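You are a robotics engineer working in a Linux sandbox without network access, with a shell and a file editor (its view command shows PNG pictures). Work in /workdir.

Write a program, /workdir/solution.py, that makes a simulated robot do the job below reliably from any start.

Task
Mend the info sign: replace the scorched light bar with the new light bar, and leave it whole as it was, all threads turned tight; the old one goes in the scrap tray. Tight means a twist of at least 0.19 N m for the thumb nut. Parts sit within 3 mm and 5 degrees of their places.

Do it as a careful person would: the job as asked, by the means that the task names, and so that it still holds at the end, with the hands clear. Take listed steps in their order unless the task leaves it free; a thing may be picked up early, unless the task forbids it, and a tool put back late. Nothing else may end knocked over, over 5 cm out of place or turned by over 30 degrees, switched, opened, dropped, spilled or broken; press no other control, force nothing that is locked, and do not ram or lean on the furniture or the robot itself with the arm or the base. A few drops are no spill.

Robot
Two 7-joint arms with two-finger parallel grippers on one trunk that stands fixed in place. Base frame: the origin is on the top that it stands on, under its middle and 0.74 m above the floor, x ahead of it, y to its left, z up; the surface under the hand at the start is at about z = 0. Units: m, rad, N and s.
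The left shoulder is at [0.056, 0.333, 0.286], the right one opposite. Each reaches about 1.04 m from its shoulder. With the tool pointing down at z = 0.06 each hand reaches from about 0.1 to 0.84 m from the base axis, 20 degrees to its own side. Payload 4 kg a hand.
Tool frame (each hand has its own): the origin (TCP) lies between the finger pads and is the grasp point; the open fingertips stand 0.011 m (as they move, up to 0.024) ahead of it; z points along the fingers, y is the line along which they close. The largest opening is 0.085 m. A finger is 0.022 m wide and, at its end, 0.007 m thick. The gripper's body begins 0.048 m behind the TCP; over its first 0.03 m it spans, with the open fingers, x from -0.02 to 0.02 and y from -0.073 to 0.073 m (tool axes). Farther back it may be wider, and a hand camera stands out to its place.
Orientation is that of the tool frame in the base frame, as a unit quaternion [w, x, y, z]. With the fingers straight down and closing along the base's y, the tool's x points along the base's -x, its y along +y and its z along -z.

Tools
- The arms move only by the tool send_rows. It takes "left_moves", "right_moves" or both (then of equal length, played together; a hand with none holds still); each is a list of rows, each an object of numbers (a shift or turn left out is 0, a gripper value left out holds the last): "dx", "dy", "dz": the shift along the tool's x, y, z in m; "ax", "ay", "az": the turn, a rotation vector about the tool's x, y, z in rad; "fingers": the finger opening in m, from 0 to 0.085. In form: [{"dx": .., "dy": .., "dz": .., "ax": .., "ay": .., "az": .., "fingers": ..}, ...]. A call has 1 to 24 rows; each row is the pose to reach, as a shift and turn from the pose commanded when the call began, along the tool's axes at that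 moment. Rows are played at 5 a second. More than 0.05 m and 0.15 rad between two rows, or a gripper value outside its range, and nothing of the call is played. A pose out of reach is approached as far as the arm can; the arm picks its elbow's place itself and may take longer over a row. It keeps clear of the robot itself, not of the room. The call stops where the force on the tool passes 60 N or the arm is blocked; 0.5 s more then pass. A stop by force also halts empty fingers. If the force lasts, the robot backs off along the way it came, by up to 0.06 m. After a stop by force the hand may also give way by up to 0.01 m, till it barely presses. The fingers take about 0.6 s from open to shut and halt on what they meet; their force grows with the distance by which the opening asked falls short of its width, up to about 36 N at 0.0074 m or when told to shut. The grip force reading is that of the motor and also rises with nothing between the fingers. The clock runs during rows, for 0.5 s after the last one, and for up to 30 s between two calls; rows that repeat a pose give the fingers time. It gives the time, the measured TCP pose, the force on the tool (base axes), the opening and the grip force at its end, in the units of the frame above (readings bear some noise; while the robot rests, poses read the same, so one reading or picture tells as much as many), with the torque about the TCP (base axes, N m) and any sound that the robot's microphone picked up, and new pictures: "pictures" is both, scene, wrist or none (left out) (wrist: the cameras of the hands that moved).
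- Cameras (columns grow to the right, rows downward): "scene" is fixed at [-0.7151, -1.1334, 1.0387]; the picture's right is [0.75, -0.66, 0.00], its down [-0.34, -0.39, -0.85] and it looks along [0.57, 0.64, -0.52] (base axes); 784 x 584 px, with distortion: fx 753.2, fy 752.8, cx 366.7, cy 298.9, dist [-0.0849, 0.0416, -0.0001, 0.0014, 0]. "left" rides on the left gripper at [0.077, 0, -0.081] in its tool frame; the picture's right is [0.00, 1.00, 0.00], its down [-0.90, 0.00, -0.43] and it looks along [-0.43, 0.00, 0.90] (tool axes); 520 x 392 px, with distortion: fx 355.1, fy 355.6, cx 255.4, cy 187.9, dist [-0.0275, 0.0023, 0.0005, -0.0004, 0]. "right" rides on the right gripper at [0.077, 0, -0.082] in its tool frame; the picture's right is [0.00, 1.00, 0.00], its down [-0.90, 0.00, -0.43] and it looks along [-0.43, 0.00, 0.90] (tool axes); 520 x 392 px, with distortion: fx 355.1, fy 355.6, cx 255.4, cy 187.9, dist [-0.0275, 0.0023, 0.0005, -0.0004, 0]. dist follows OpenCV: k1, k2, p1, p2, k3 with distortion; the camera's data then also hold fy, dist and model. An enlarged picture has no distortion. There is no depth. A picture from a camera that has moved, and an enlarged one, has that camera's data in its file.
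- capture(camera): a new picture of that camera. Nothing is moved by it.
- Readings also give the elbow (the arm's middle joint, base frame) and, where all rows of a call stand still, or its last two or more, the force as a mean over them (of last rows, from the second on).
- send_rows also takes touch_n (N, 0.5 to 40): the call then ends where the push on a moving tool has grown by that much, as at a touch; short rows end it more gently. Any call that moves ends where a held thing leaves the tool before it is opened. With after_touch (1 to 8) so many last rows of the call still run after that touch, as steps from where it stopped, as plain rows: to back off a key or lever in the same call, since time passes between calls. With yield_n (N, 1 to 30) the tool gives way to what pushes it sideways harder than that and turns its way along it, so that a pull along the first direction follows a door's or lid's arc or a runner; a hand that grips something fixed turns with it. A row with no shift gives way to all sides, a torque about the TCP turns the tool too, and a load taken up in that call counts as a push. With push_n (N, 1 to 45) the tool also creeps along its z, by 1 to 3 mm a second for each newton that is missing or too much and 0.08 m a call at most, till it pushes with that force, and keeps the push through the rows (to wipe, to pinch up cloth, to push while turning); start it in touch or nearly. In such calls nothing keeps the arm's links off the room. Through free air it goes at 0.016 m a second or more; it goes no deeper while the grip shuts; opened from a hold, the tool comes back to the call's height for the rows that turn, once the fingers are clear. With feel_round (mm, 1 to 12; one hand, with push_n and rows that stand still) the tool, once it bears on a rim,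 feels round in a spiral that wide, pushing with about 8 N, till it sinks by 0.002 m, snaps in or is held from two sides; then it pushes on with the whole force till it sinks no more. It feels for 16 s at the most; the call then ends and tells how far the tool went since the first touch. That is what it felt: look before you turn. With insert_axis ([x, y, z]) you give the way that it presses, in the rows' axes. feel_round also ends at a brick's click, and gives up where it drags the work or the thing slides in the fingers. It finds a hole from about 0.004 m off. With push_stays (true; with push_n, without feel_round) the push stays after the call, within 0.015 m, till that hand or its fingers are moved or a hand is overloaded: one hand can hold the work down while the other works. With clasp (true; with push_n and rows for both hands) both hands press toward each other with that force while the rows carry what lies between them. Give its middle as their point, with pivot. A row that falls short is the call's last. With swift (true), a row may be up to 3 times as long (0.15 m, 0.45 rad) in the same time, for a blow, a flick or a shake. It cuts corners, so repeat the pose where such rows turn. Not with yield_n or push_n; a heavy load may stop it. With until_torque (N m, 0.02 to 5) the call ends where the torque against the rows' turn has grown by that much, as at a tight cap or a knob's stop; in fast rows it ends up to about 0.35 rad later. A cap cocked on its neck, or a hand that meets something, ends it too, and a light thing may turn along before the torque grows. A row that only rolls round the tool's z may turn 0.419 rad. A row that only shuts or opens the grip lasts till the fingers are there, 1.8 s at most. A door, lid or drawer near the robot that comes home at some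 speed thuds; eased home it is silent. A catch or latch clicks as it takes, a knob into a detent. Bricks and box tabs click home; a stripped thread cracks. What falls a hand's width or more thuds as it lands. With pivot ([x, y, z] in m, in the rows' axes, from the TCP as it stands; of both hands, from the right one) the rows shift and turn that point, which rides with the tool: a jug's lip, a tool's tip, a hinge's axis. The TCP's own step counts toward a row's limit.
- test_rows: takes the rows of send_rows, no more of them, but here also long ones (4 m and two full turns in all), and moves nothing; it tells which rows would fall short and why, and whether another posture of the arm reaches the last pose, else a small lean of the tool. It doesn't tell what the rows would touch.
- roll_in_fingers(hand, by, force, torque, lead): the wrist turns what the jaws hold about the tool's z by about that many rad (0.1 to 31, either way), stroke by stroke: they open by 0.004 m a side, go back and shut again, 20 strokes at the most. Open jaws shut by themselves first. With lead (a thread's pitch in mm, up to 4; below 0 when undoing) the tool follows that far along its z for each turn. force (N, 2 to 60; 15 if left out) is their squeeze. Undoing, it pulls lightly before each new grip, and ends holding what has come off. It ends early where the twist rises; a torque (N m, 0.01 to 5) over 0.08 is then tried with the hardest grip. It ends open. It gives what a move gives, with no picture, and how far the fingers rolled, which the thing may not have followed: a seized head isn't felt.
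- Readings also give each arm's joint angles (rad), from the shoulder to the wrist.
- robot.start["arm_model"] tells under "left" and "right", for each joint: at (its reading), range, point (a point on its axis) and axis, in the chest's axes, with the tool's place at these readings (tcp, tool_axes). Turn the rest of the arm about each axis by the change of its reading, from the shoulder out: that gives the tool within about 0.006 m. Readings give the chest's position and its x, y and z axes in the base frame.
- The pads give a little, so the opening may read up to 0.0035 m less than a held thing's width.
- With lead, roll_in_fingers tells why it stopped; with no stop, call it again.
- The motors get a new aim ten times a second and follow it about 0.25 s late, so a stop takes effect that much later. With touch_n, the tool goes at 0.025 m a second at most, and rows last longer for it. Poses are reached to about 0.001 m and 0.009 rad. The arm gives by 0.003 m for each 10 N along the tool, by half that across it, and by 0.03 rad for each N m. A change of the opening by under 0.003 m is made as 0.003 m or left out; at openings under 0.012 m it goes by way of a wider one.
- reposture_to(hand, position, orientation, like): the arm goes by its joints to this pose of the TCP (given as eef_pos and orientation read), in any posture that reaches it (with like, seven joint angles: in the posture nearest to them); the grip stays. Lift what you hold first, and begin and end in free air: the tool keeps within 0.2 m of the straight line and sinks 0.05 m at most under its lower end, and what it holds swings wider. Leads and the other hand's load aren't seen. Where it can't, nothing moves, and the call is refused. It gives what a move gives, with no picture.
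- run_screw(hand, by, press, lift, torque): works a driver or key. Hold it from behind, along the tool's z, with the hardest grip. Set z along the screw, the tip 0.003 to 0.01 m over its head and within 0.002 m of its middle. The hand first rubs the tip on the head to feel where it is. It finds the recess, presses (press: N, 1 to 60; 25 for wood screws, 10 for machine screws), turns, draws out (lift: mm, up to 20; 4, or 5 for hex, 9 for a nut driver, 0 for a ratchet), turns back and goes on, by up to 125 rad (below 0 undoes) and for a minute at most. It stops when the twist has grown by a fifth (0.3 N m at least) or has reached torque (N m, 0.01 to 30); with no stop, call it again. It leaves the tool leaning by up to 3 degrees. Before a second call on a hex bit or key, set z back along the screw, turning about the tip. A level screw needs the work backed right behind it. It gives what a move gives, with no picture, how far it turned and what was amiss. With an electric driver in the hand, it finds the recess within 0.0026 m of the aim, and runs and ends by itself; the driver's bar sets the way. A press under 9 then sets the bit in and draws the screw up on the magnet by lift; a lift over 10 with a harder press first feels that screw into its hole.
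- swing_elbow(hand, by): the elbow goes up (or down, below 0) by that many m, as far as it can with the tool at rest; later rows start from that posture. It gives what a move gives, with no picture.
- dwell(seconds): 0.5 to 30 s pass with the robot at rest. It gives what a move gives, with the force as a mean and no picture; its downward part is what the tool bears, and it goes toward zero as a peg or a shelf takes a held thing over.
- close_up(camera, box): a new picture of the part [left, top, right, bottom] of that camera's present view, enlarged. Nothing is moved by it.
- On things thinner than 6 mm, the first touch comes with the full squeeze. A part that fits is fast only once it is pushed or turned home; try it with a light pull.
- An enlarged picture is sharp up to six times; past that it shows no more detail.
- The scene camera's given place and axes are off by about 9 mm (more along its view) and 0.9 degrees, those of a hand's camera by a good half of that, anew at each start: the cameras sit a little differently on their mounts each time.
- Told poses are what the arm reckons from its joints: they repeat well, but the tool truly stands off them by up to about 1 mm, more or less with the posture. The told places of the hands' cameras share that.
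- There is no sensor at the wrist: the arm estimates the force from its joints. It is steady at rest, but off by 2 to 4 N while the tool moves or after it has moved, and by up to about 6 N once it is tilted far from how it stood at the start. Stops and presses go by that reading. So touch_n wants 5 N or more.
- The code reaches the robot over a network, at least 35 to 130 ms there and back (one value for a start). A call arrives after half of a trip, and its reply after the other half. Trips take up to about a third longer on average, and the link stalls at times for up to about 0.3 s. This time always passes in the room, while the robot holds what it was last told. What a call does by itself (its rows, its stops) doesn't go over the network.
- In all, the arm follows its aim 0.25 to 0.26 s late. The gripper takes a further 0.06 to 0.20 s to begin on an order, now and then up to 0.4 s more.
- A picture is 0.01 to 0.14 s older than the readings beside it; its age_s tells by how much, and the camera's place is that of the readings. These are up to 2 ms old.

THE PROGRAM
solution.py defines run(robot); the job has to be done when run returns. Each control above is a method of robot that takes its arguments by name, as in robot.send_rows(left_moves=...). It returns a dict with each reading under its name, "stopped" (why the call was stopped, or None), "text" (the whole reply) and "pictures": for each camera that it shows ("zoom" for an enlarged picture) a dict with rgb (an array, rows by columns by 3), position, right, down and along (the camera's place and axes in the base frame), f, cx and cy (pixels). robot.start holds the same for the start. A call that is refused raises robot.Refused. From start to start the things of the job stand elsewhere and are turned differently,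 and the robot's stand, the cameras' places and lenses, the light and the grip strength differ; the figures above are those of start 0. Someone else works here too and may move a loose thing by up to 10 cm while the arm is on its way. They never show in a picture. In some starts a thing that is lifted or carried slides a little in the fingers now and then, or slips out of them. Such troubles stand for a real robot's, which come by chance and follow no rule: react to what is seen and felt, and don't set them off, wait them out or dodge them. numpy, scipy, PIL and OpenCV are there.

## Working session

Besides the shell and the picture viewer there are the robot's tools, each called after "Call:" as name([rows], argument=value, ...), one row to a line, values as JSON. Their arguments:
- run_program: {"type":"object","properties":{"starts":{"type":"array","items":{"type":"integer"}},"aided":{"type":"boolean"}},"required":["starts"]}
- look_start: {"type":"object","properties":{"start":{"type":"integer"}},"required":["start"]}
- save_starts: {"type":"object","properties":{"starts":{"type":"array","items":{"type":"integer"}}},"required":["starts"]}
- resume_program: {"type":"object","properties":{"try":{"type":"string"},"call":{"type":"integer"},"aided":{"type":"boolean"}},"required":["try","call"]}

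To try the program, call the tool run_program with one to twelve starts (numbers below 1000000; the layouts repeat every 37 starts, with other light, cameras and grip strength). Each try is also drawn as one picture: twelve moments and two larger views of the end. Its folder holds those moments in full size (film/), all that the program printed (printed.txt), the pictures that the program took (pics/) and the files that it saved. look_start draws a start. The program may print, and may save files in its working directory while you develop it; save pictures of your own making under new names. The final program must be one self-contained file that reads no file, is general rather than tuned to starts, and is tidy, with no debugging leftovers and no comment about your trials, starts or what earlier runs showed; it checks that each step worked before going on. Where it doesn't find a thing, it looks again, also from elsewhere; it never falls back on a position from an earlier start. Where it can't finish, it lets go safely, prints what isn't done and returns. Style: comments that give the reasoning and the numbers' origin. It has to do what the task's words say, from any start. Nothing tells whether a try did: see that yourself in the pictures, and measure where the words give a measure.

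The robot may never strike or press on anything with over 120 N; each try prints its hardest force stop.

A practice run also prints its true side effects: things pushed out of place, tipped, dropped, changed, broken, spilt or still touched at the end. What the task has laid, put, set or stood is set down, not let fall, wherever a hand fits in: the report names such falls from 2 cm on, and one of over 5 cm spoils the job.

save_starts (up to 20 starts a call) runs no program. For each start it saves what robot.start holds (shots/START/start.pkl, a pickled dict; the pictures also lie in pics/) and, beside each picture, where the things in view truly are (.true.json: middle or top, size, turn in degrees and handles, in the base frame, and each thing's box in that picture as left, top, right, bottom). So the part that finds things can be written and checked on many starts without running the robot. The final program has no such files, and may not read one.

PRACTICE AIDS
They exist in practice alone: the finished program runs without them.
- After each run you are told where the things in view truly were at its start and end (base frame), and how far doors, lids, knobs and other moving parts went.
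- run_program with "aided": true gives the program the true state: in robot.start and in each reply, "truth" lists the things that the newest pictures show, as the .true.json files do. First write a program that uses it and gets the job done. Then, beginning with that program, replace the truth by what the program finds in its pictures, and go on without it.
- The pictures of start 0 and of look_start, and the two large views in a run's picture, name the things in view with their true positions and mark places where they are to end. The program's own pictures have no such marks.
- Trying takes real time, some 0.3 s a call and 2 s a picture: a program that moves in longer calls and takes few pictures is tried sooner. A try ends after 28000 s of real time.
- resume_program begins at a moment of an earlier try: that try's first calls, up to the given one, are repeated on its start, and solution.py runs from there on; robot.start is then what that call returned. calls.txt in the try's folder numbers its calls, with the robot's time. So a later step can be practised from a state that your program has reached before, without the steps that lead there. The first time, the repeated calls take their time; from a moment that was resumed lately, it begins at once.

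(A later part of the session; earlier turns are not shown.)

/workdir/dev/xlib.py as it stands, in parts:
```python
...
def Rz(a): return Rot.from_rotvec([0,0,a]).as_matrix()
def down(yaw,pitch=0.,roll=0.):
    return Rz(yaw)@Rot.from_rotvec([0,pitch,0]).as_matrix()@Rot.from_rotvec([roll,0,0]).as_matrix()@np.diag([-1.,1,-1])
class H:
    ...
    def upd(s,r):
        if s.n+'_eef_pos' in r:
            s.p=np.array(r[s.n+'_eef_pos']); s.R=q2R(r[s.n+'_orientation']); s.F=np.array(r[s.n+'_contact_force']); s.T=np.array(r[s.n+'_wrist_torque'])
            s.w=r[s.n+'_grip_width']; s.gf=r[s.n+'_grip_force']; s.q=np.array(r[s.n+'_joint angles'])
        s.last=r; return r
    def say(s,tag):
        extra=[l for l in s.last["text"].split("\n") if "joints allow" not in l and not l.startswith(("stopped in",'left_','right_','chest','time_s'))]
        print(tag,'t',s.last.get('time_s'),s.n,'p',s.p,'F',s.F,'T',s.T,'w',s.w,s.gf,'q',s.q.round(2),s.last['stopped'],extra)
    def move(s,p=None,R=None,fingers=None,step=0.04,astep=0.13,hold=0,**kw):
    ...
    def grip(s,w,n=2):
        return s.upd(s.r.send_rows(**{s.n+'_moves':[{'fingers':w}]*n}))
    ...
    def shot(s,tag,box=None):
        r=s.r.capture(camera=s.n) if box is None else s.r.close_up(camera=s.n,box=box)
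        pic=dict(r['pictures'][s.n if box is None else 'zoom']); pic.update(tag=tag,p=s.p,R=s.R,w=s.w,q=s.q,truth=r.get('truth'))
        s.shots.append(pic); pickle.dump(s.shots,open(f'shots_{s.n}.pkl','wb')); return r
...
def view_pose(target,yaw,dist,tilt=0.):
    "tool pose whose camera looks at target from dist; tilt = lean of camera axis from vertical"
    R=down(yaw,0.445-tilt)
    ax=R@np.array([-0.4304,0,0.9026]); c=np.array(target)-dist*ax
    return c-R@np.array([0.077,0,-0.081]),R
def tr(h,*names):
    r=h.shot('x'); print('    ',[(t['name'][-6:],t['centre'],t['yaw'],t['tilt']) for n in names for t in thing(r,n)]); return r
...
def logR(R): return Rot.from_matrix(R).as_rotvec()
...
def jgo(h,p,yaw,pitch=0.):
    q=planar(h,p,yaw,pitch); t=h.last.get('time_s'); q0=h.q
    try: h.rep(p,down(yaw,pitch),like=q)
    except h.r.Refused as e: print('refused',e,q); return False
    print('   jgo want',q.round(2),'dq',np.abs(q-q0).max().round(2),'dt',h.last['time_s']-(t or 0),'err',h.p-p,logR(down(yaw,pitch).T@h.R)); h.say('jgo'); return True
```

View /workdir/dev/m.jpg

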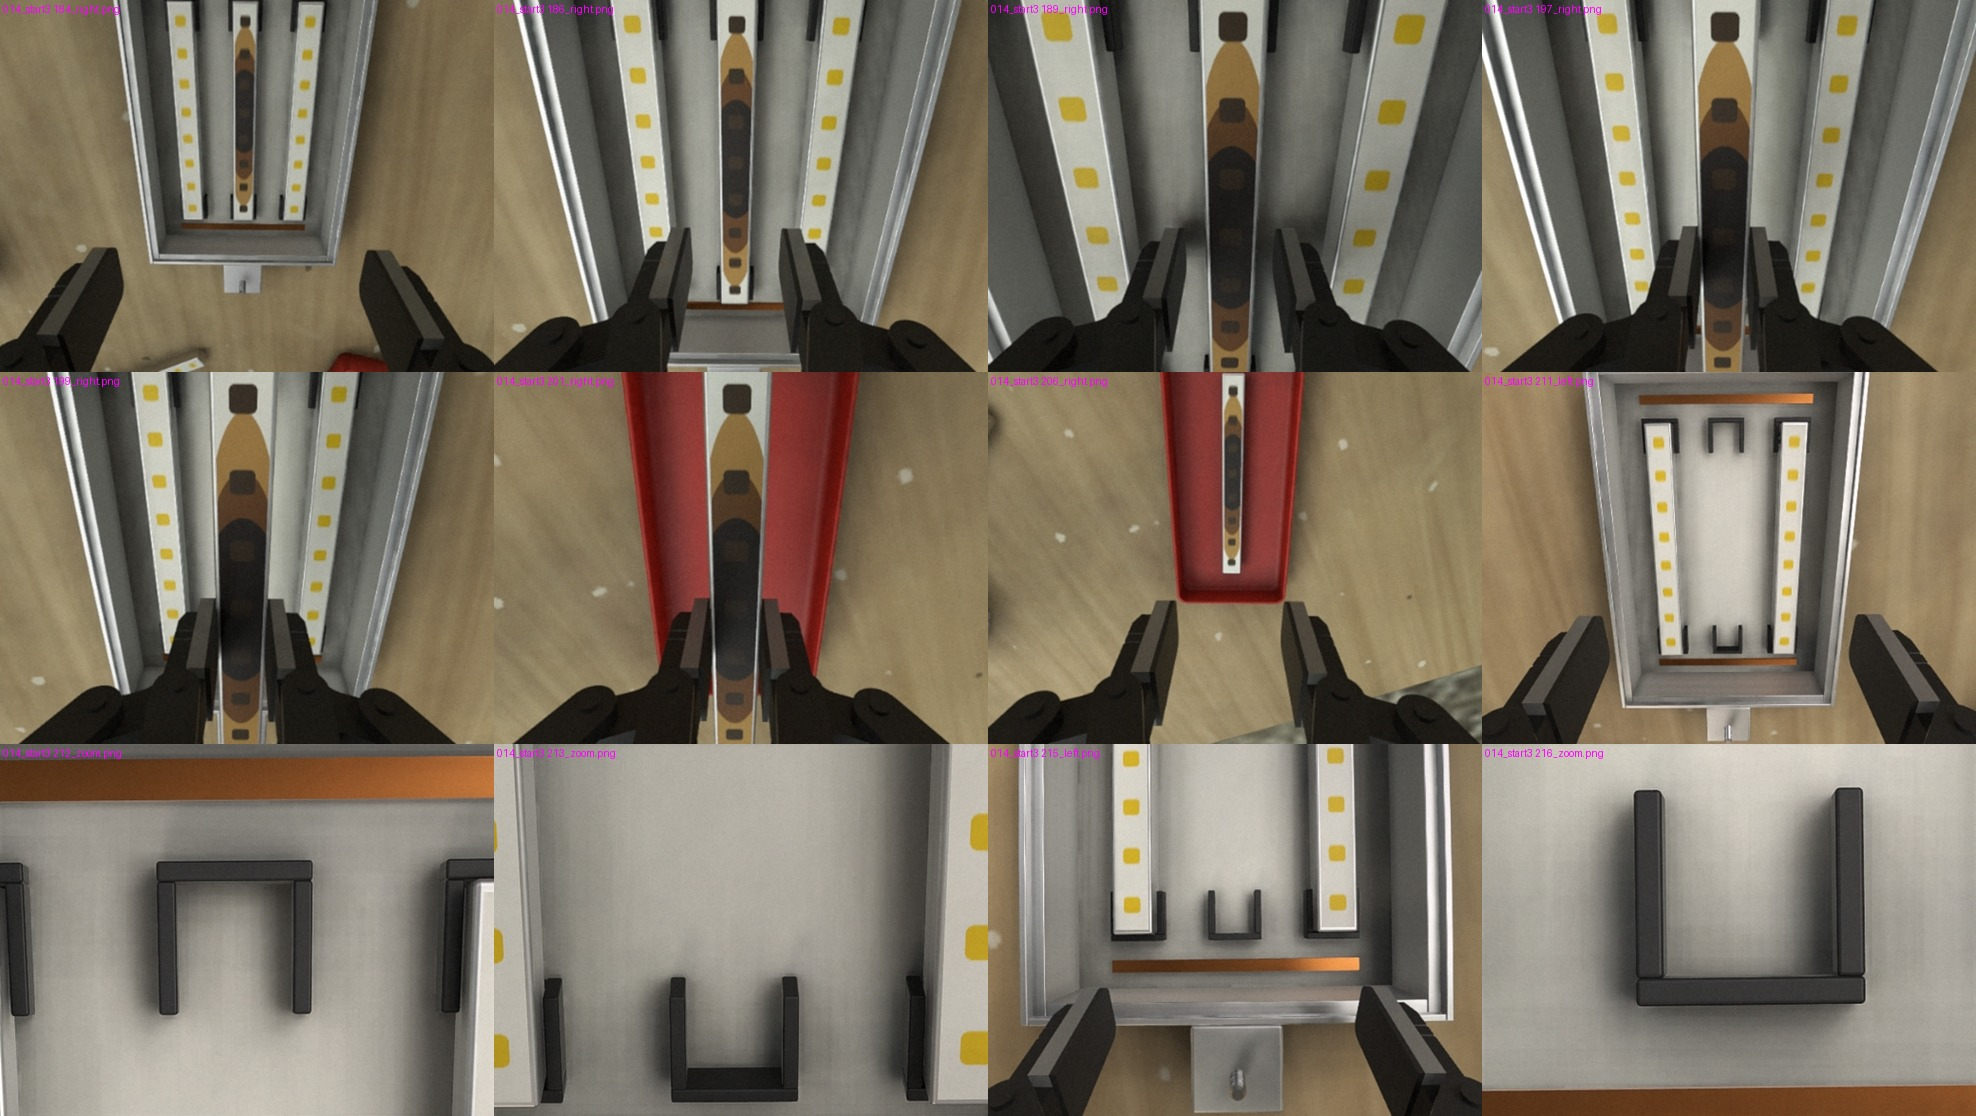

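View /workdir/dev/m2.jpg

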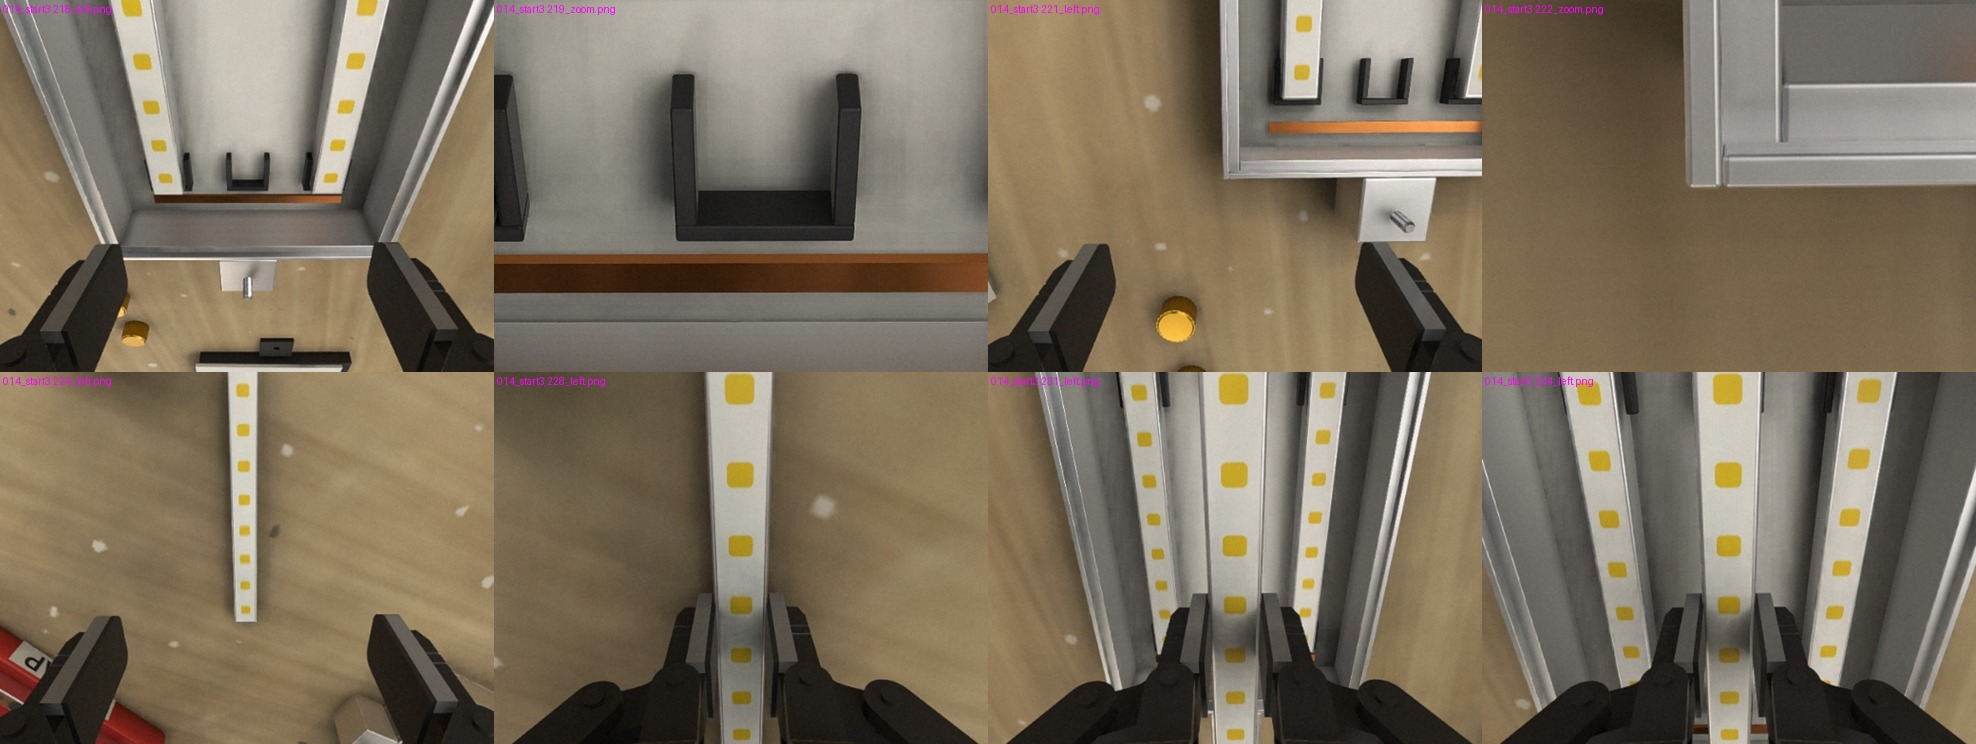

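```bash
cd /workdir; tail -2 runs/014_start3/calls.txt; cat > dev/x10.py <<'E'
def run(robot):
    L=H(robot,'left'); yaw=np.radians(-96.6); c=np.array([0.3362,0.1127,0]); S=Rz(yaw)
    def P(x,y,z): return c+S@np.array([x,y,z])
    def probe(tag,x,y,z0,z1,ty):
        L.move(P(x,y,z0),down(ty)); L.move(P(x,y,z0),down(ty)); a=S.T@(L.p-c); e=logR(down(ty).T@L.R)
        L.move(P(x,y,z1),down(ty),touch_n=6,step=0.003)
        print(tag,(x,y),'from',a*1000,e,'to',S.T@(L.p-c)*1000,L.F,bool(L.last['stopped']))
        L.move(L.p+[0,0,z0-L.p[2]])
    ty=yaw+np.pi
    for x,y in [(0,0),(0.001,0),(0.002,0),(-0.001,0),(-0.002,0),(0,0.001),(0,0.002),(0,-0.001),(0,-0.002)]:
        probe('bar',x,y,0.047,0.028,ty)
    L.move(P(0,0,0.047),down(ty)); L.move(P(0,0,0.028),touch_n=6,step=0.003); L.say('seat'); L.grip(0.03,1); L.move(P(0,0,0.15)); tr(L,'new light bar','sign housing')
    # face
    fy=np.radians(-98.); fc=np.array([0.3683,0.587,0]); F=Rz(fy)
    jgo(L,fc+F@[0,-0.015,0.16],fy+1.5*np.pi); L.grip(0.045,1); tr(L,'sign face')
    L.move(fc+F@[0,-0.015,0.044]); L.move(fc+F@[0,-0.015,0.044],down(fy+1.5*np.pi)); L.grip(0,1); L.say('grip')
    L.move(L.p+[0,0,0.08]); ty=yaw+1.5*np.pi
    jgo(L,P(0,-0.015,0.12),ty); tr(L,'sign face','sign housing')
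    for x,y in [(0,0),(0.001,0),(0.002,0),(-0.001,0),(-0.002,0),(0,0.001),(0,0.002),(0,-0.001),(0,-0.002)]:
        probe('face',x,y-0.015,0.077,0.06,ty)
    tr(L,'sign face','sign housing')
E
cat dev/xlib.py dev/x10.py > solution.py
```

```text
206 465.7 s send_rows
207 465.7 s capture
```

Call:
resume_program(try="runs/014_start3", call=206, aided=true)

```text
start 3: the program ran to its end; ended at 556 s after 87 calls; force stops 0; side effects: is face is still touched; picture: runs/015_start3/film.png
truly, at the start (base frame, m): sign housing middle [0.337, 0.112, 0.027], turned -97.0 degrees; new light bar middle [0.171, -0.212, 0.008], turned -157.0 degrees; sign face middle [0.337, 0.112, 0.047], turned -97.0 degrees; sign frame middle [0.337, 0.112, 0.047], turned -97.0 degrees; thumb nut middle [0.353, 0.257, 0.053], turned -97.0 degrees; thumb nut middle [0.32, -0.032, 0.053], turned -97.0 degrees; scrap top [0.425, -0.32, 0.004], turned -114.0 degrees; scrap tray middle [0.425, -0.32, 0.014], turned -114.0 degrees; repair leaflet middle [0.713, 0.101, 0.133], turned -85.0 degrees
truly, at the end (base frame, m): sign housing middle [0.336, 0.113, 0.027], turned -97.0 degrees; sign face middle [0.334, 0.112, 0.056], turned -96.0 degrees; sign frame middle [0.359, 0.591, 0.007], turned -97.0 degrees; thumb nut middle [0.479, 0.33, 0.008], turned -35.0 degrees; thumb nut middle [0.48, 0.39, 0.008], turned -135.0 degrees; scorched light bar middle [0.426, -0.32, 0.012], turned -114.0 degrees; scrap top [0.425, -0.32, 0.004], turned -114.0 degrees; repair leaflet middle [0.713, 0.101, 0.133], turned -85.0 degrees
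0.33] w 0.0178 43.0 q [ 0.74  0.59  0.12  2.17 -0.18  0.39  1.21] stopped in row 7 (left hand): the force on the tool changed by as much as was asked; the commanded pose now lies on the row's line, as far along as the tool got []
     [('ht bar', [0.336, 0.113, 0.013], -97.0, 0), ('ousing', [0.336, 0.113, 0.027], -97.0, 0)]
   jgo want [-0.73  0.38  0.    1.91 -0.    0.85  0.87] dq 1.53 dt 4.800000000000011 err [-0.0005 -0.0001 -0.0002] [-0.0041 -0.0017 -0.0016]
jgo t 510.0 left p [0.3529 0.589  0.1598] F [ 1.6 -1.2 -2.1] T [ 0.34  0.27 -0.04] w 0.0301 0.0 q [-0.71  0.38  0.03  1.91 -0.01  0.85  0.88] None []
     [('n face', [0.368, 0.587, 0.024], -98.0, 0)]
grip t 514.5 left p [0.3539 0.589  0.0443] F [-0.4 -0.7 -1.2] T [ 0.07 -0.09 -0.12] w 0.022 42.4 q [-0.71  0.61  0.02  2.03 -0.02  0.5   0.89] None []
   jgo want [ 0.69  0.36  0.    2.13 -0.    0.65 -0.57] dq 1.45 dt 4.899999999999977 err [-0.0003 -0.     -0.0001] [0.0001 0.002  0.0009]
jgo t 521.1 left p [0.321  0.1144 0.1199] F [ 1.9 -0.4 -4.2] T [ 0.14  0.42 -0.09] w 0.022 43.0 q [ 0.67  0.36 -0.02  2.13  0.01  0.65 -0.58] None []
     [('n face', [0.335, 0.113, 0.1], -97.0, 0), ('ousing', [0.336, 0.113, 0.027], -97.0, 0)]
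face (0, -0.015) from [ -0.5952 -14.8669  76.7   ] [0.0001 0.002  0.0009] to [  0.1995 -14.775   67.2   ] [-2.  -0.3 -4.6] True
face (0.001, -0.015) from [  1.0443 -15.9859  77.9   ] [-0.0001 -0.002  -0.0011] to [  0.257  -15.2717  69.5   ] [ 0.3  0.6 -2.3] True
face (0.002, -0.015) from [  2.3086 -14.7323  76.4   ] [-0.0001 -0.002   0.0009] to [  2.4769 -15.3168  69.6   ] [-0.1 -2.  -2.5] True
face (-0.001, -0.015) from [ -1.8102 -14.8062  76.1   ] [-0.0021 -0.0019  0.0009] to [ -0.8053 -14.7906  69.9   ] [ 0.3 -2.1 -3.7] True
face (-0.002, -0.015) from [ -2.2839 -15.0623  76.7   ] [-0.0019  0.0021  0.0009] to [ -2.3184 -14.7643  70.1   ] [-0.1 -0.5 -3.8] True
face (0, -0.013999999999999999) from [  0.3596 -13.5485  77.9   ] [0.0002 0.004  0.0049] to [  0.2759 -14.5648  67.4   ] [ 0.  -0.6 -4.7] True
face (0, -0.013) from [  0.5123 -13.1281  76.7   ] [0.0001 0.002  0.0049] to [  0.0115 -12.2801  71.3   ] [-0.7 -2.  -3.6] True
face (0, -0.016) from [ -0.1592 -16.0245  76.7   ] [-0.0001 -0.002   0.0029] to [ -0.3998 -16.5557  70.6   ] [ 0.  -0.2 -3.4] True
face (0, -0.017) from [  0.032  -16.8077  77.3   ] [-0.0002 -0.004  -0.0051] to [ -0.289  -16.6435  71.    ] [-0.2 -2.1 -4.2] True
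     [('n face', [0.334, 0.112, 0.056], -96.0, 0), ('ousing', [0.336, 0.113, 0.027], -97.0, 0)]
```

```bash
cd /workdir; cat /workdir/runs/015*/printed.txt | cut -c1-220; tail -2 runs/015_start3/calls.txt
```

```text
bar (0, 0) from [-0.2676  0.573  47.2   ] [-0.0053  0.006  -0.002 ] to [-0.6305  0.229  33.5   ] [-0.8 -1.1 -0.5] True
bar (0.001, 0) from [ 1.0582  0.4244 47.4   ] [0.0015 0.0013 0.0008] to [ 0.275   0.2332 39.9   ] [-1.7 -1.4 -2.4] True
bar (0.002, 0) from [ 1.7306  0.7036 47.    ] [ 0.0028 -0.0002  0.0008] to [ 1.5549  0.4819 40.7   ] [-1.1 -0.7 -2.5] True
bar (-0.001, 0) from [-1.2265  0.1601 46.7   ] [-0.0042  0.0017 -0.002 ] to [-0.4852 -0.1568 33.5   ] [ 0.4 -1.4 -0.6] True
bar (-0.002, 0) from [-2.0746 -0.3407 47.2   ] [0.0015 0.0013 0.0051] to [-1.6887 -0.1954 41.2   ] [ 0.1 -1.4 -2.9] True
bar (0, 0.001) from [-0.1379  1.192  46.3   ] [-0.0086 -0.0023  0.0051] to [-0.1223  0.1872 39.8   ] [-1.5 -0.4 -3. ] True
bar (0, 0.002) from [ 0.3432  2.2544 46.9   ] [-0.0056  0.0003  0.0036] to [ 0.3087  2.5524 41.2   ] [-1.  -1.2 -0.7] True
bar (0, -0.001) from [-0.4466 -1.3603 46.    ] [-0.0068  0.0046 -0.0076] to [-0.252  -0.4318 33.3   ] [-2.  -0.7 -0.1] True
bar (0, -0.002) from [-0.1905 -1.834  47.7   ] [ 0.0027 -0.003   0.0065] to [ 0.165  -2.2963 41.2   ] [-0.9 -0.8 -2.2] True
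seat t 503.1 left p [0.3362 0.1129 0.0336] F [-1.2 -1.6 -1.7] T [ 0.18 -0.25  0.33] w 0.0178 43.0 q [ 0.74  0.59  0.12  2.17 -0.18  0.39  1.21] stopped in row 7 (left hand): the force on the tool changed by as much as wa
     [('ht bar', [0.336, 0.113, 0.013], -97.0, 0), ('ousing', [0.336, 0.113, 0.027], -97.0, 0)]
   jgo want [-0.73  0.38  0.    1.91 -0.    0.85  0.87] dq 1.53 dt 4.800000000000011 err [-0.0005 -0.0001 -0.0002] [-0.0041 -0.0017 -0.0016]
jgo t 510.0 left p [0.3529 0.589  0.1598] F [ 1.6 -1.2 -2.1] T [ 0.34  0.27 -0.04] w 0.0301 0.0 q [-0.71  0.38  0.03  1.91 -0.01  0.85  0.88] None []
     [('n face', [0.368, 0.587, 0.024], -98.0, 0)]
grip t 514.5 left p [0.3539 0.589  0.0443] F [-0.4 -0.7 -1.2] T [ 0.07 -0.09 -0.12] w 0.022 42.4 q [-0.71  0.61  0.02  2.03 -0.02  0.5   0.89] None []
   jgo want [ 0.69  0.36  0.    2.13 -0.    0.65 -0.57] dq 1.45 dt 4.899999999999977 err [-0.0003 -0.     -0.0001] [0.0001 0.002  0.0009]
jgo t 521.1 left p [0.321  0.1144 0.1199] F [ 1.9 -0.4 -4.2] T [ 0.14  0.42 -0.09] w 0.022 43.0 q [ 0.67  0.36 -0.02  2.13  0.01  0.65 -0.58] None []
     [('n face', [0.335, 0.113, 0.1], -97.0, 0), ('ousing', [0.336, 0.113, 0.027], -97.0, 0)]
face (0, -0.015) from [ -0.5952 -14.8669  76.7   ] [0.0001 0.002  0.0009] to [  0.1995 -14.775   67.2   ] [-2.  -0.3 -4.6] True
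face (0.001, -0.015) from [  1.0443 -15.9859  77.9   ] [-0.0001 -0.002  -0.0011] to [  0.257  -15.2717  69.5   ] [ 0.3  0.6 -2.3] True
face (0.002, -0.015) from [  2.3086 -14.7323  76.4   ] [-0.0001 -0.002   0.0009] to [  2.4769 -15.3168  69.6   ] [-0.1 -2.  -2.5] True
face (-0.001, -0.015) from [ -1.8102 -14.8062  76.1   ] [-0.0021 -0.0019  0.0009] to [ -0.8053 -14.7906  69.9   ] [ 0.3 -2.1 -3.7] True
face (-0.002, -0.015) from [ -2.2839 -15.0623  76.7   ] [-0.0019  0.0021  0.0009] to [ -2.3184 -14.7643  70.1   ] [-0.1 -0.5 -3.8] True
face (0, -0.013999999999999999) from [  0.3596 -13.5485  77.9   ] [0.0002 0.004  0.0049] to [  0.2759 -14.5648  67.4   ] [ 0.  -0.6 -4.7] True
face (0, -0.013) from [  0.5123 -13.1281  76.7   ] [0.0001 0.002  0.0049] to [  0.0115 -12.2801  71.3   ] [-0.7 -2.  -3.6] True
face (0, -0.016) from [ -0.1592 -16.0245  76.7   ] [-0.0001 -0.002   0.0029] to [ -0.3998 -16.5557  70.6   ] [ 0.  -0.2 -3.4] True
face (0, -0.017) from [  0.032  -16.8077  77.3   ] [-0.0002 -0.004  -0.0051] to [ -0.289  -16.6435  71.    ] [-0.2 -2.1 -4.2] True
     [('n face', [0.334, 0.112, 0.056], -96.0, 0), ('ousing', [0.336, 0.113, 0.027], -97.0, 0)]
292 555.6 s send_rows
293 555.6 s capture
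```

```bash
cd /workdir; cat > dev/x11.py <<'E'
def run(robot):
    L=H(robot,'left'); yaw=np.radians(-96.6); c=np.array([0.3362,0.1127,0]); S=Rz(yaw)
    def P(x,y,z): return c+S@np.array([x,y,z])
    def rel(): return S.T@(L.p-c)*1000+[0,15,0], logR(down(yaw+1.5*np.pi).T@L.R), L.F
    for mode in ('feel','wig'):
      for x,y,a in [(0.0015,0,0),(0.0015,-0.0015,0),(-0.001,0.002,0.008),(0.001,0.001,-0.015)]:
        ty=yaw+1.5*np.pi+a; y-=0.015
        L.move(P(x,y,0.077),down(ty)); L.move(P(x,y,0.06),down(ty),touch_n=6,step=0.003); print(mode,x,y+0.015,a,'touch',*rel(),L.last['time_s'])
        if mode=='feel':
            L.upd(robot.send_rows(left_moves=[{}]*3,push_n=8,feel_round=3)); print('   ',*rel(),L.last['time_s'],L.last['stopped'],[l for l in L.last['text'].split('\n') if not l.startswith(('left_','right_','chest','time'))])
        else:
            for amp in (0.0015,0.0025,0.0035):
                rows=[]
                for i in range(1,17):
                    t=i/16*2*np.pi; e=min(1,i/2,(16-i)/2)
                    rows.append(dict(dx=amp*e*np.cos(2*t),dy=amp*e*np.sin(2*t),az=amp/0.14*e*np.sin(3*t)))
                L.upd(robot.send_rows(left_moves=rows,push_n=6)); print('   ',amp,*rel(),L.last['time_s'],L.last['stopped'])
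                if L.p[2]<0.0677: break
        tr(L,'sign face','sign housing')
        L.move(L.p+[0,0,0.012])
E
cat dev/xlib.py dev/x11.py > solution.py
```

```text
(no output)
```

Call:
resume_program(try="runs/015_start3", call=292, aided=true)

```text
start 3: the program ran to its end; ended at 638 s after 40 calls; force stops 0; side effects: is face is still touched; picture: runs/016_start3/film.png
truly, at the start (base frame, m): sign housing middle [0.337, 0.112, 0.027], turned -97.0 degrees; new light bar middle [0.171, -0.212, 0.008], turned -157.0 degrees; sign face middle [0.337, 0.112, 0.047], turned -97.0 degrees; sign frame middle [0.337, 0.112, 0.047], turned -97.0 degrees; thumb nut middle [0.353, 0.257, 0.053], turned -97.0 degrees; thumb nut middle [0.32, -0.032, 0.053], turned -97.0 degrees; scrap top [0.425, -0.32, 0.004], turned -114.0 degrees; scrap tray middle [0.425, -0.32, 0.014], turned -114.0 degrees; repair leaflet middle [0.713, 0.101, 0.133], turned -85.0 degrees
truly, at the end (base frame, m): sign housing middle [0.336, 0.114, 0.027], turned -97.0 degrees; sign face middle [0.337, 0.112, 0.058], turned -97.0 degrees; sign frame middle [0.359, 0.591, 0.007], turned -97.0 degrees; thumb nut middle [0.479, 0.33, 0.008], turned -35.0 degrees; thumb nut middle [0.48, 0.39, 0.008], turned -135.0 degrees; scorched light bar middle [0.426, -0.32, 0.012], turned -114.0 degrees; scrap top [0.425, -0.32, 0.004], turned -114.0 degrees; repair leaflet middle [0.713, 0.101, 0.133], turned -85.0 degrees
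692 70.2   ] [ 0.0023  0.0059 -0.0092] [-0.3 -1.2 -4.1] 586.1
    [-0.7668 -0.9941 65.6   ] [-0.0018  0.0041 -0.0031] [ 1.5 -0.9 -6. ] 597.7 stopped in row 3 (left hand): it sank and bears again, or is held from two sides; the commanded pose is now the measured one ["left joints allow a turn about the tool's z of: [4.887, -3.665]", 'the left tool went since the first touch: [-0.0034, 0.0002, -0.0042]', 'stopped in row 3 (left hand): it sank and bears again, or is held from two sides; the commanded pose is now the measured one']
     [('n face', [0.335, 0.114, 0.047], -97.0, 0), ('ousing', [0.335, 0.113, 0.027], -97.0, 0)]
feel 0.001 0.0010000000000000009 -0.015 touch [ 1.5861  1.2915 69.7   ] [-0.0017  0.0061  0.0149] [ 0.4 -0.3 -3.9] 600.8
    [-0.6715 -0.0771 65.4   ] [-0.0015 -0.0259 -0.0092] [ 0.8  0.2 -3.8] 608.9 stopped in row 3 (left hand): it sank and bears again, or is held from two sides; the commanded pose is now the measured one ["left joints allow a turn about the tool's z of: [4.887, -3.665]", 'the left tool went since the first touch: [-0.0017, 0.0024, -0.0043]', 'stopped in row 3 (left hand): it sank and bears again, or is held from two sides; the commanded pose is now the measured one']
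     [('n face', [0.335, 0.113, 0.047], -97.0, 0), ('ousing', [0.336, 0.114, 0.027], -97.0, 0)]
wig 0.0015 0.0 0 touch [ 1.4835 -0.4318 69.2   ] [-0.0001 -0.002   0.0009] [-0.6  0.1 -3.4] 612.0
    0.0015 [ 0.9294  0.0075 67.3   ] [-0.0079  0.0025  0.0009] [-1.   1.   2.9] 615.7 None
     [('n face', [0.336, 0.112, 0.049], -97.0, 1), ('ousing', [0.336, 0.114, 0.027], -97.0, 0)]
wig 0.0015 -0.0015000000000000013 0 touch [ 1.9039 -0.5845 67.4   ] [-0.008   0.0005  0.0009] [-0.9 -1.9 -3.4] 618.9
    0.0015 [ 1.6173 -0.7183 67.    ] [-0.0081 -0.0015  0.0009] [1.6 0.1 1.9] 622.7 None
     [('n face', [0.335, 0.111, 0.049], -97.0, 1), ('ousing', [0.336, 0.114, 0.027], -97.0, 0)]
wig -0.001 0.002 0.008 touch [-0.917   2.9145 67.2   ] [ 0.0043  0.0058 -0.0051] [ 1.  -2.2 -3.1] 625.9
    0.0015 [-0.6379  2.2421 66.5   ] [ 0.0022  0.0039 -0.0051] [-1.2 -1.6  4.2] 629.6 None
     [('n face', [0.338, 0.113, 0.049], -96.0, 2), ('ousing', [0.336, 0.114, 0.027], -97.0, 0)]
wig 0.001 0.0010000000000000009 -0.015 touch [-0.8973  1.0041 66.6   ] [0.0042 0.0038 0.0049] [-0.1 -0.7 -3.2] 633.0
    0.0015 [-0.3431  0.5649 64.6   ] [ 0.0015 -0.0081  0.0029] [-0.8  2.2  4.4] 636.8 None
     [('n face', [0.336, 0.113, 0.047], -97.0, 0), ('ousing', [0.336, 0.114, 0.027], -97.0, 0)]
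```

```bash
cd /workdir; cat /workdir/runs/016*/printed.txt | cut -c1-420; tail -2 runs/016_start3/calls.txt
```

```text
feel 0.0015 0.0 0 touch [ 1.2619 -0.2561 69.2   ] [-0.0116  0.0067  0.0029] [-1.  -0.6 -1.2] 557.9
    [-0.9695 -0.1116 66.6   ] [ 0.0019 -0.0021  0.0129] [-0.4 -1.3 -4. ] 567.6 stopped in row 3 (left hand): it sank and bears again, or is held from two sides; the commanded pose is now the measured one ["left joints allow a turn about the tool's z of: [4.887, -3.665]", 'the left tool went since the first touch: [0.0002, 0.0023, -0.0025]', 'stopped in row 3 (left hand): it sank and bears again, or is held from two s
     [('n face', [0.335, 0.114, 0.047], -97.0, 0), ('ousing', [0.336, 0.113, 0.027], -97.0, 0)]
feel 0.0015 -0.0015000000000000013 0 touch [ 1.4991 -1.4366 70.9   ] [ 0.      0.     -0.0031] [-0.5 -0.7 -3.6] 570.6
    [-0.6715 -0.0771 66.2   ] [0.0064 0.0076 0.0209] [ 0.7 -0.9 -2.9] 583.0 stopped in row 3 (left hand): it sank and bears again, or is held from two sides; the commanded pose is now the measured one ["left joints allow a turn about the tool's z of: [4.887, -3.665]", 'the left tool went since the first touch: [0.0013, 0.0018, -0.0048]', 'stopped in row 3 (left hand): it sank and bears again, or is held from two side
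     [('n face', [0.336, 0.113, 0.047], -97.0, 0), ('ousing', [0.336, 0.113, 0.027], -97.0, 0)]
feel -0.001 0.002 0.008 touch [-1.3029  2.7692 70.2   ] [ 0.0023  0.0059 -0.0092] [-0.3 -1.2 -4.1] 586.1
    [-0.7668 -0.9941 65.6   ] [-0.0018  0.0041 -0.0031] [ 1.5 -0.9 -6. ] 597.7 stopped in row 3 (left hand): it sank and bears again, or is held from two sides; the commanded pose is now the measured one ["left joints allow a turn about the tool's z of: [4.887, -3.665]", 'the left tool went since the first touch: [-0.0034, 0.0002, -0.0042]', 'stopped in row 3 (left hand): it sank and bears again, or is held from two 
     [('n face', [0.335, 0.114, 0.047], -97.0, 0), ('ousing', [0.335, 0.113, 0.027], -97.0, 0)]
feel 0.001 0.0010000000000000009 -0.015 touch [ 1.5861  1.2915 69.7   ] [-0.0017  0.0061  0.0149] [ 0.4 -0.3 -3.9] 600.8
    [-0.6715 -0.0771 65.4   ] [-0.0015 -0.0259 -0.0092] [ 0.8  0.2 -3.8] 608.9 stopped in row 3 (left hand): it sank and bears again, or is held from two sides; the commanded pose is now the measured one ["left joints allow a turn about the tool's z of: [4.887, -3.665]", 'the left tool went since the first touch: [-0.0017, 0.0024, -0.0043]', 'stopped in row 3 (left hand): it sank and bears again, or is held from two 
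     [('n face', [0.335, 0.113, 0.047], -97.0, 0), ('ousing', [0.336, 0.114, 0.027], -97.0, 0)]
wig 0.0015 0.0 0 touch [ 1.4835 -0.4318 69.2   ] [-0.0001 -0.002   0.0009] [-0.6  0.1 -3.4] 612.0
    0.0015 [ 0.9294  0.0075 67.3   ] [-0.0079  0.0025  0.0009] [-1.   1.   2.9] 615.7 None
     [('n face', [0.336, 0.112, 0.049], -97.0, 1), ('ousing', [0.336, 0.114, 0.027], -97.0, 0)]
wig 0.0015 -0.0015000000000000013 0 touch [ 1.9039 -0.5845 67.4   ] [-0.008   0.0005  0.0009] [-0.9 -1.9 -3.4] 618.9
    0.0015 [ 1.6173 -0.7183 67.    ] [-0.0081 -0.0015  0.0009] [1.6 0.1 1.9] 622.7 None
     [('n face', [0.335, 0.111, 0.049], -97.0, 1), ('ousing', [0.336, 0.114, 0.027], -97.0, 0)]
wig -0.001 0.002 0.008 touch [-0.917   2.9145 67.2   ] [ 0.0043  0.0058 -0.0051] [ 1.  -2.2 -3.1] 625.9
    0.0015 [-0.6379  2.2421 66.5   ] [ 0.0022  0.0039 -0.0051] [-1.2 -1.6  4.2] 629.6 None
     [('n face', [0.338, 0.113, 0.049], -96.0, 2), ('ousing', [0.336, 0.114, 0.027], -97.0, 0)]
wig 0.001 0.0010000000000000009 -0.015 touch [-0.8973  1.0041 66.6   ] [0.0042 0.0038 0.0049] [-0.1 -0.7 -3.2] 633.0
    0.0015 [-0.3431  0.5649 64.6   ] [ 0.0015 -0.0081  0.0029] [-0.8  2.2  4.4] 636.8 None
     [('n face', [0.336, 0.113, 0.047], -97.0, 0), ('ousing', [0.336, 0.114, 0.027], -97.0, 0)]
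331 636.8 s capture
332 637.6 s send_rows
```

```bash
cd /workdir; cat > dev/x12.py <<'E'
def run(robot):
    L=H(robot,'left'); yaw=np.radians(-96.7); c=np.array([0.3360,0.1135,0]); S=Rz(yaw)
    def P(x,y,z): return c+S@np.array([x,y,z])
    ty=yaw+1.5*np.pi
    L.move(P(0,-0.015,0.06),down(ty),touch_n=6,step=0.003); L.upd(robot.send_rows(left_moves=[{}]*3,push_n=8,feel_round=3)); L.grip(0.04,1); L.move(L.p+[0,0,0.1],fingers=0.085)
    p,_=view_pose(P(0,0,0.04),ty,0.30,0.2); jgo(L,p,ty,0.245); tr(L,'sign face','sign housing')
    fy=np.radians(-96.9); fc=np.array([0.359,0.591,0]); F=Rz(fy)
    p,_=view_pose(fc,fy+2*np.pi,0.36,0.445); jgo(L,p,fy+2*np.pi); tr(L,'sign frame')
    g=fc+F@[0,0.079,0]
    jgo(L,g+[0,0,0.1],fy+2*np.pi); L.move(g+[0,0,0.0265],fingers=0.03); L.move(g+[0,0,0.0265],down(fy)); L.grip(0,1); L.say('grip')
    L.move(L.p+[0,0,0.1]); ty=yaw+2*np.pi; jgo(L,P(0,0.079,0.12),ty); tr(L,'sign frame','sign housing')
    for x,y,a in [(0,0,0),(0.001,0,0),(0.002,0,0),(0.003,0,0),(-0.001,0,0),(-0.002,0,0),(0,0.001,0),(0,0.002,0),(0,-0.001,0),(0,-0.002,0),(0,-0.003,0)]:
        L.move(P(x,y+0.079,0.085),down(ty+a)); 
        L.move(P(x,y+0.079,0.06),down(ty+a),touch_n=5,step=0.003)
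        print((x,y,a),'to',S.T@(L.p-c)*1000-[0,79,0],logR(down(ty).T@L.R),L.F,L.T,L.w,bool(L.last['stopped']),L.last['time_s']); tr(L,'sign frame')
        L.move(L.p+[0,0,0.088-L.p[2]])
    tr(L,'sign frame','sign housing')
E
cat dev/xlib.py dev/x12.py > solution.py
```

```text
(no output)
```

Call:
resume_program(try="runs/016_start3", call=332, aided=true)

```text
start 3: the program ran to its end; ended at 713 s after 60 calls; force stops 0; side effects: is bezel is still touched; picture: runs/017_start3/film.png
truly, at the start (base frame, m): sign housing middle [0.337, 0.112, 0.027], turned -97.0 degrees; new light bar middle [0.171, -0.212, 0.008], turned -157.0 degrees; sign face middle [0.337, 0.112, 0.047], turned -97.0 degrees; sign frame middle [0.337, 0.112, 0.047], turned -97.0 degrees; thumb nut middle [0.353, 0.257, 0.053], turned -97.0 degrees; thumb nut middle [0.32, -0.032, 0.053], turned -97.0 degrees; scrap top [0.425, -0.32, 0.004], turned -114.0 degrees; scrap tray middle [0.425, -0.32, 0.014], turned -114.0 degrees; repair leaflet middle [0.713, 0.101, 0.133], turned -85.0 degrees
truly, at the end (base frame, m): sign housing middle [0.334, 0.113, 0.027], turned -97.0 degrees; sign face middle [0.334, 0.113, 0.047], turned -97.0 degrees; sign frame middle [0.333, 0.114, 0.068], turned -96.0 degrees; thumb nut middle [0.479, 0.33, 0.008], turned -35.0 degrees; thumb nut middle [0.48, 0.39, 0.008], turned -135.0 degrees; scorched light bar middle [0.426, -0.32, 0.012], turned -114.0 degrees; scrap top [0.425, -0.32, 0.004], turned -114.0 degrees; repair leaflet middle [0.713, 0.101, 0.133], turned -85.0 degrees; scrap tray middle [0.425, -0.32, 0.014], turned -114.0 degrees
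67] F [-1.  -1.1 -2.1] T [ 0.25 -0.06  0.17] w 0.0133 43.2 q [-0.57  0.73  0.02  1.83 -0.04  0.58 -0.83] None []
   jgo want [ 0.56  0.5   0.    1.87 -0.    0.77 -2.02] dq 1.17 dt 4.0 err [ 0.0001 -0.0003  0.    ] [0.0015 0.0013 0.0034]
jgo t 676.1 left p [0.4146 0.104  0.12  ] F [ 1.3 -0.4 -3.6] T [ 0.1   0.14 -0.17] w 0.0129 42.5 q [ 0.6   0.5   0.04  1.87 -0.03  0.78 -1.99] None []
     [(' frame', [0.337, 0.114, 0.1], -97.0, 0), ('ousing', [0.334, 0.113, 0.027], -97.0, 0)]
(0, 0, 0) to [ 0.5978 -0.0914 72.6   ] [ 0.0018 -0.0171 -0.0037] [-0.9 -0.5 -2.7] [ 0.04 -0.09 -0.08] 0.0133 True 678.9
     [(' frame', [0.336, 0.112, 0.055], -96.0, 3)]
(0.001, 0, 0) to [ 0.8664 -0.6639 73.2   ] [ 0.005  -0.0116 -0.0009] [ 0.2 -1.  -4.3] [ 0.23 -0.16 -0.06] 0.0133 True 682.4
     [(' frame', [0.336, 0.112, 0.056], -97.0, 3)]
(0.002, 0, 0) to [ 2.0935  0.8898 81.7   ] [ 0.0015  0.0013 -0.0009] [-1.2 -0.7 -1.9] [ 0.09 -0.44 -0.09] 0.0133 True 685.3
     [(' frame', [0.337, 0.111, 0.064], -97.0, 2)]
(0.003, 0, 0) to [ 2.9404 -0.3196 78.    ] [ 0.0076  0.0095 -0.0009] [-1.1 -2.1 -3. ] [ 0.33 -0.21 -0.06] 0.0133 True 688.4
     [(' frame', [0.336, 0.111, 0.061], -97.0, 2)]
(-0.001, 0, 0) to [-0.5881  0.5748 76.6   ] [ 0.0088  0.0052 -0.0066] [ 0.  -2.4 -2.6] [ 0.19 -0.17 -0.03] 0.0133 True 691.5
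     [(' frame', [0.337, 0.114, 0.06], -96.0, 2)]
(-0.002, 0, 0) to [-2.1598 -0.6167 78.4   ] [ 0.0017  0.0042 -0.0037] [-0.4 -0.2 -0.7] [ 0.16 -0.08 -0.08] 0.0133 True 694.5
     [(' frame', [0.336, 0.115, 0.061], -96.0, 2)]
(0, 0.001, 0) to [ 0.0255  1.3517 78.5   ] [-0.004   0.0045  0.0062] [-0.3 -0.9 -1.3] [ 0.18 -0.07  0.07] 0.0133 True 697.5
     [(' frame', [0.338, 0.114, 0.061], -97.0, 2)]
(0, 0.002, 0) to [-0.1555  2.0353 77.9   ] [ 0.0032  0.0055 -0.0037] [-1.1 -1.3 -0.6] [-0.06 -0.09  0.1 ] 0.0133 True 700.6
     [(' frame', [0.338, 0.113, 0.061], -96.0, 2)]
(0, -0.001, 0) to [ 0.5684 -0.6989 71.8   ] [ 0.0091 -0.0133 -0.0009] [-0.4 -1.6 -1.9] [-0.04 -0.06  0.  ] 0.0133 True 704.1
     [(' frame', [0.335, 0.113, 0.055], -97.0, 3)]
(0, -0.002, 0) to [ 0.6208 -2.0017 66.7   ] [0.002  0.0098 0.0062] [-1.  -0.6 -2. ] [ 0.13 -0.09  0.07] 0.0129 True 708.0
     [(' frame', [0.335, 0.114, 0.048], -97.0, 1)]
(0, -0.003, 0) to [-0.0278 -2.4807 67.6   ] [ 0.0015  0.0013 -0.0009] [ 1.3 -2.6 -2.2] [ 0.39 -0.06 -0.32] 0.0129 True 712.0
     [(' frame', [0.334, 0.114, 0.048], -97.0, 0)]
     [(' frame', [0.333, 0.114, 0.068], -96.0, 1), ('ousing', [0.334, 0.113, 0.027], -97.0, 0)]
```

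```bash
cd /workdir; cat /workdir/runs/017*/printed.txt | cut -c1-220; tail -2 runs/017_start3/calls.txt
```

```text
   jgo want [ 0.79  0.07  0.    2.07  0.21  0.82 -0.8 ] dq 0.27 dt 1.5 err [ 0.0006  0.0005 -0.0005] [ 0.0045 -0.0003 -0.0015]
jgo t 660.5 left p [0.3411 0.1135 0.2363] F [-1.2 -1.9 -2.6] T [ 0.32 -0.18 -0.01] w 0.0851 0.0 q [ 0.77  0.07 -0.02  2.07  0.21  0.82 -0.8 ] None []
     [('n face', [0.334, 0.113, 0.047], -97.0, 0), ('ousing', [0.334, 0.113, 0.027], -97.0, 0)]
   jgo want [-0.83  0.41  0.    1.55 -0.    1.18 -0.62] dq 1.6 dt 5.0 err [ 0.0004  0.0003 -0.0008] [-0.0002 -0.0028  0.0027]
jgo t 665.5 left p [0.3688 0.6687 0.2431] F [ 0.  -3.3 -2.1] T [ 0.39 -0.02 -0.14] w 0.0851 0.1 q [-0.79  0.41  0.06  1.55 -0.03  1.18 -0.59] None []
     [(' frame', [0.359, 0.591, 0.007], -97.0, 0)]
   jgo want [-0.59  0.59  0.    1.78 -0.    0.77 -0.86] dq 0.41 dt 2.0 err [ 0.0003 -0.0003 -0.0005] [ 0.0013 -0.0015  0.0027]
jgo t 667.5 left p [0.4377 0.5812 0.0995] F [ 0.4 -0.9 -0.4] T [ 0.18 -0.02  0.04] w 0.0851 0.0 q [-0.58  0.59  0.02  1.78 -0.02  0.77 -0.84] None []
grip t 670.9 left p [0.4377 0.5811 0.0267] F [-1.  -1.1 -2.1] T [ 0.25 -0.06  0.17] w 0.0133 43.2 q [-0.57  0.73  0.02  1.83 -0.04  0.58 -0.83] None []
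   jgo want [ 0.56  0.5   0.    1.87 -0.    0.77 -2.02] dq 1.17 dt 4.0 err [ 0.0001 -0.0003  0.    ] [0.0015 0.0013 0.0034]
jgo t 676.1 left p [0.4146 0.104  0.12  ] F [ 1.3 -0.4 -3.6] T [ 0.1   0.14 -0.17] w 0.0129 42.5 q [ 0.6   0.5   0.04  1.87 -0.03  0.78 -1.99] None []
     [(' frame', [0.337, 0.114, 0.1], -97.0, 0), ('ousing', [0.334, 0.113, 0.027], -97.0, 0)]
(0, 0, 0) to [ 0.5978 -0.0914 72.6   ] [ 0.0018 -0.0171 -0.0037] [-0.9 -0.5 -2.7] [ 0.04 -0.09 -0.08] 0.0133 True 678.9
     [(' frame', [0.336, 0.112, 0.055], -96.0, 3)]
(0.001, 0, 0) to [ 0.8664 -0.6639 73.2   ] [ 0.005  -0.0116 -0.0009] [ 0.2 -1.  -4.3] [ 0.23 -0.16 -0.06] 0.0133 True 682.4
     [(' frame', [0.336, 0.112, 0.056], -97.0, 3)]
(0.002, 0, 0) to [ 2.0935  0.8898 81.7   ] [ 0.0015  0.0013 -0.0009] [-1.2 -0.7 -1.9] [ 0.09 -0.44 -0.09] 0.0133 True 685.3
     [(' frame', [0.337, 0.111, 0.064], -97.0, 2)]
(0.003, 0, 0) to [ 2.9404 -0.3196 78.    ] [ 0.0076  0.0095 -0.0009] [-1.1 -2.1 -3. ] [ 0.33 -0.21 -0.06] 0.0133 True 688.4
     [(' frame', [0.336, 0.111, 0.061], -97.0, 2)]
(-0.001, 0, 0) to [-0.5881  0.5748 76.6   ] [ 0.0088  0.0052 -0.0066] [ 0.  -2.4 -2.6] [ 0.19 -0.17 -0.03] 0.0133 True 691.5
     [(' frame', [0.337, 0.114, 0.06], -96.0, 2)]
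(-0.002, 0, 0) to [-2.1598 -0.6167 78.4   ] [ 0.0017  0.0042 -0.0037] [-0.4 -0.2 -0.7] [ 0.16 -0.08 -0.08] 0.0133 True 694.5
     [(' frame', [0.336, 0.115, 0.061], -96.0, 2)]
(0, 0.001, 0) to [ 0.0255  1.3517 78.5   ] [-0.004   0.0045  0.0062] [-0.3 -0.9 -1.3] [ 0.18 -0.07  0.07] 0.0133 True 697.5
     [(' frame', [0.338, 0.114, 0.061], -97.0, 2)]
(0, 0.002, 0) to [-0.1555  2.0353 77.9   ] [ 0.0032  0.0055 -0.0037] [-1.1 -1.3 -0.6] [-0.06 -0.09  0.1 ] 0.0133 True 700.6
     [(' frame', [0.338, 0.113, 0.061], -96.0, 2)]
(0, -0.001, 0) to [ 0.5684 -0.6989 71.8   ] [ 0.0091 -0.0133 -0.0009] [-0.4 -1.6 -1.9] [-0.04 -0.06  0.  ] 0.0133 True 704.1
     [(' frame', [0.335, 0.113, 0.055], -97.0, 3)]
(0, -0.002, 0) to [ 0.6208 -2.0017 66.7   ] [0.002  0.0098 0.0062] [-1.  -0.6 -2. ] [ 0.13 -0.09  0.07] 0.0129 True 708.0
     [(' frame', [0.335, 0.114, 0.048], -97.0, 1)]
(0, -0.003, 0) to [-0.0278 -2.4807 67.6   ] [ 0.0015  0.0013 -0.0009] [ 1.3 -2.6 -2.2] [ 0.39 -0.06 -0.32] 0.0129 True 712.0
     [(' frame', [0.334, 0.114, 0.048], -97.0, 0)]
     [(' frame', [0.333, 0.114, 0.068], -96.0, 1), ('ousing', [0.334, 0.113, 0.027], -97.0, 0)]
391 712.9 s send_rows
392 713.0 s capture
```

```bash
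cd /workdir; tail -5 runs/017_start3/calls.txt; cat > dev/x13.py <<'E'
def run(robot):
    L=H(robot,'left')
    L.grip(0.028,1); L.move(L.p+[0,0,0.08]); r=tr(L,'sign frame','sign housing')
    yaw=np.radians(-96.7); c=np.array([0.3340,0.1135,0]); S=Rz(yaw)
    def P(x,y,z): return c+S@np.array([x,y,z])
    jgo(L,[0.4793,0.33,0.1],4.6); L.move([0.4793,0.33,0.0335],fingers=0.04); L.move([0.4793,0.33,0.0335]); L.grip(0,1); L.say('grip')
    L.move(L.p+[0,0,0.09]); ty=yaw+2*np.pi
    jgo(L,P(-0.145,0,0.105),ty); tr(L,'thumb nut','sign housing'); L.shot('z',[175,130,335,250])
    for x,y in [(0,0),(0.001,0),(0.002,0),(0.003,0),(-0.001,0),(-0.002,0),(-0.003,0),(0,0.001),(0,0.002),(0,0.003),(0,-0.001),(0,-0.002),(0,-0.003)]:
        L.move(P(x-0.145,y,0.092),down(ty)); 
        L.move(P(x-0.145,y,0.078),down(ty),touch_n=5,step=0.002)
        print((x,y),'to',S.T@(L.p-c)*1000+[145,0,0],L.F,bool(L.last['stopped']),L.last['time_s'])
        L.move(L.p+[0,0,0.093-L.p[2]])
    tr(L,'thumb nut','sign housing')
E
cat dev/xlib.py dev/x13.py > solution.py
```

```text
388 709.7 s send_rows
389 712.0 s send_rows
390 712.0 s capture
391 712.9 s send_rows
392 713.0 s capture
```

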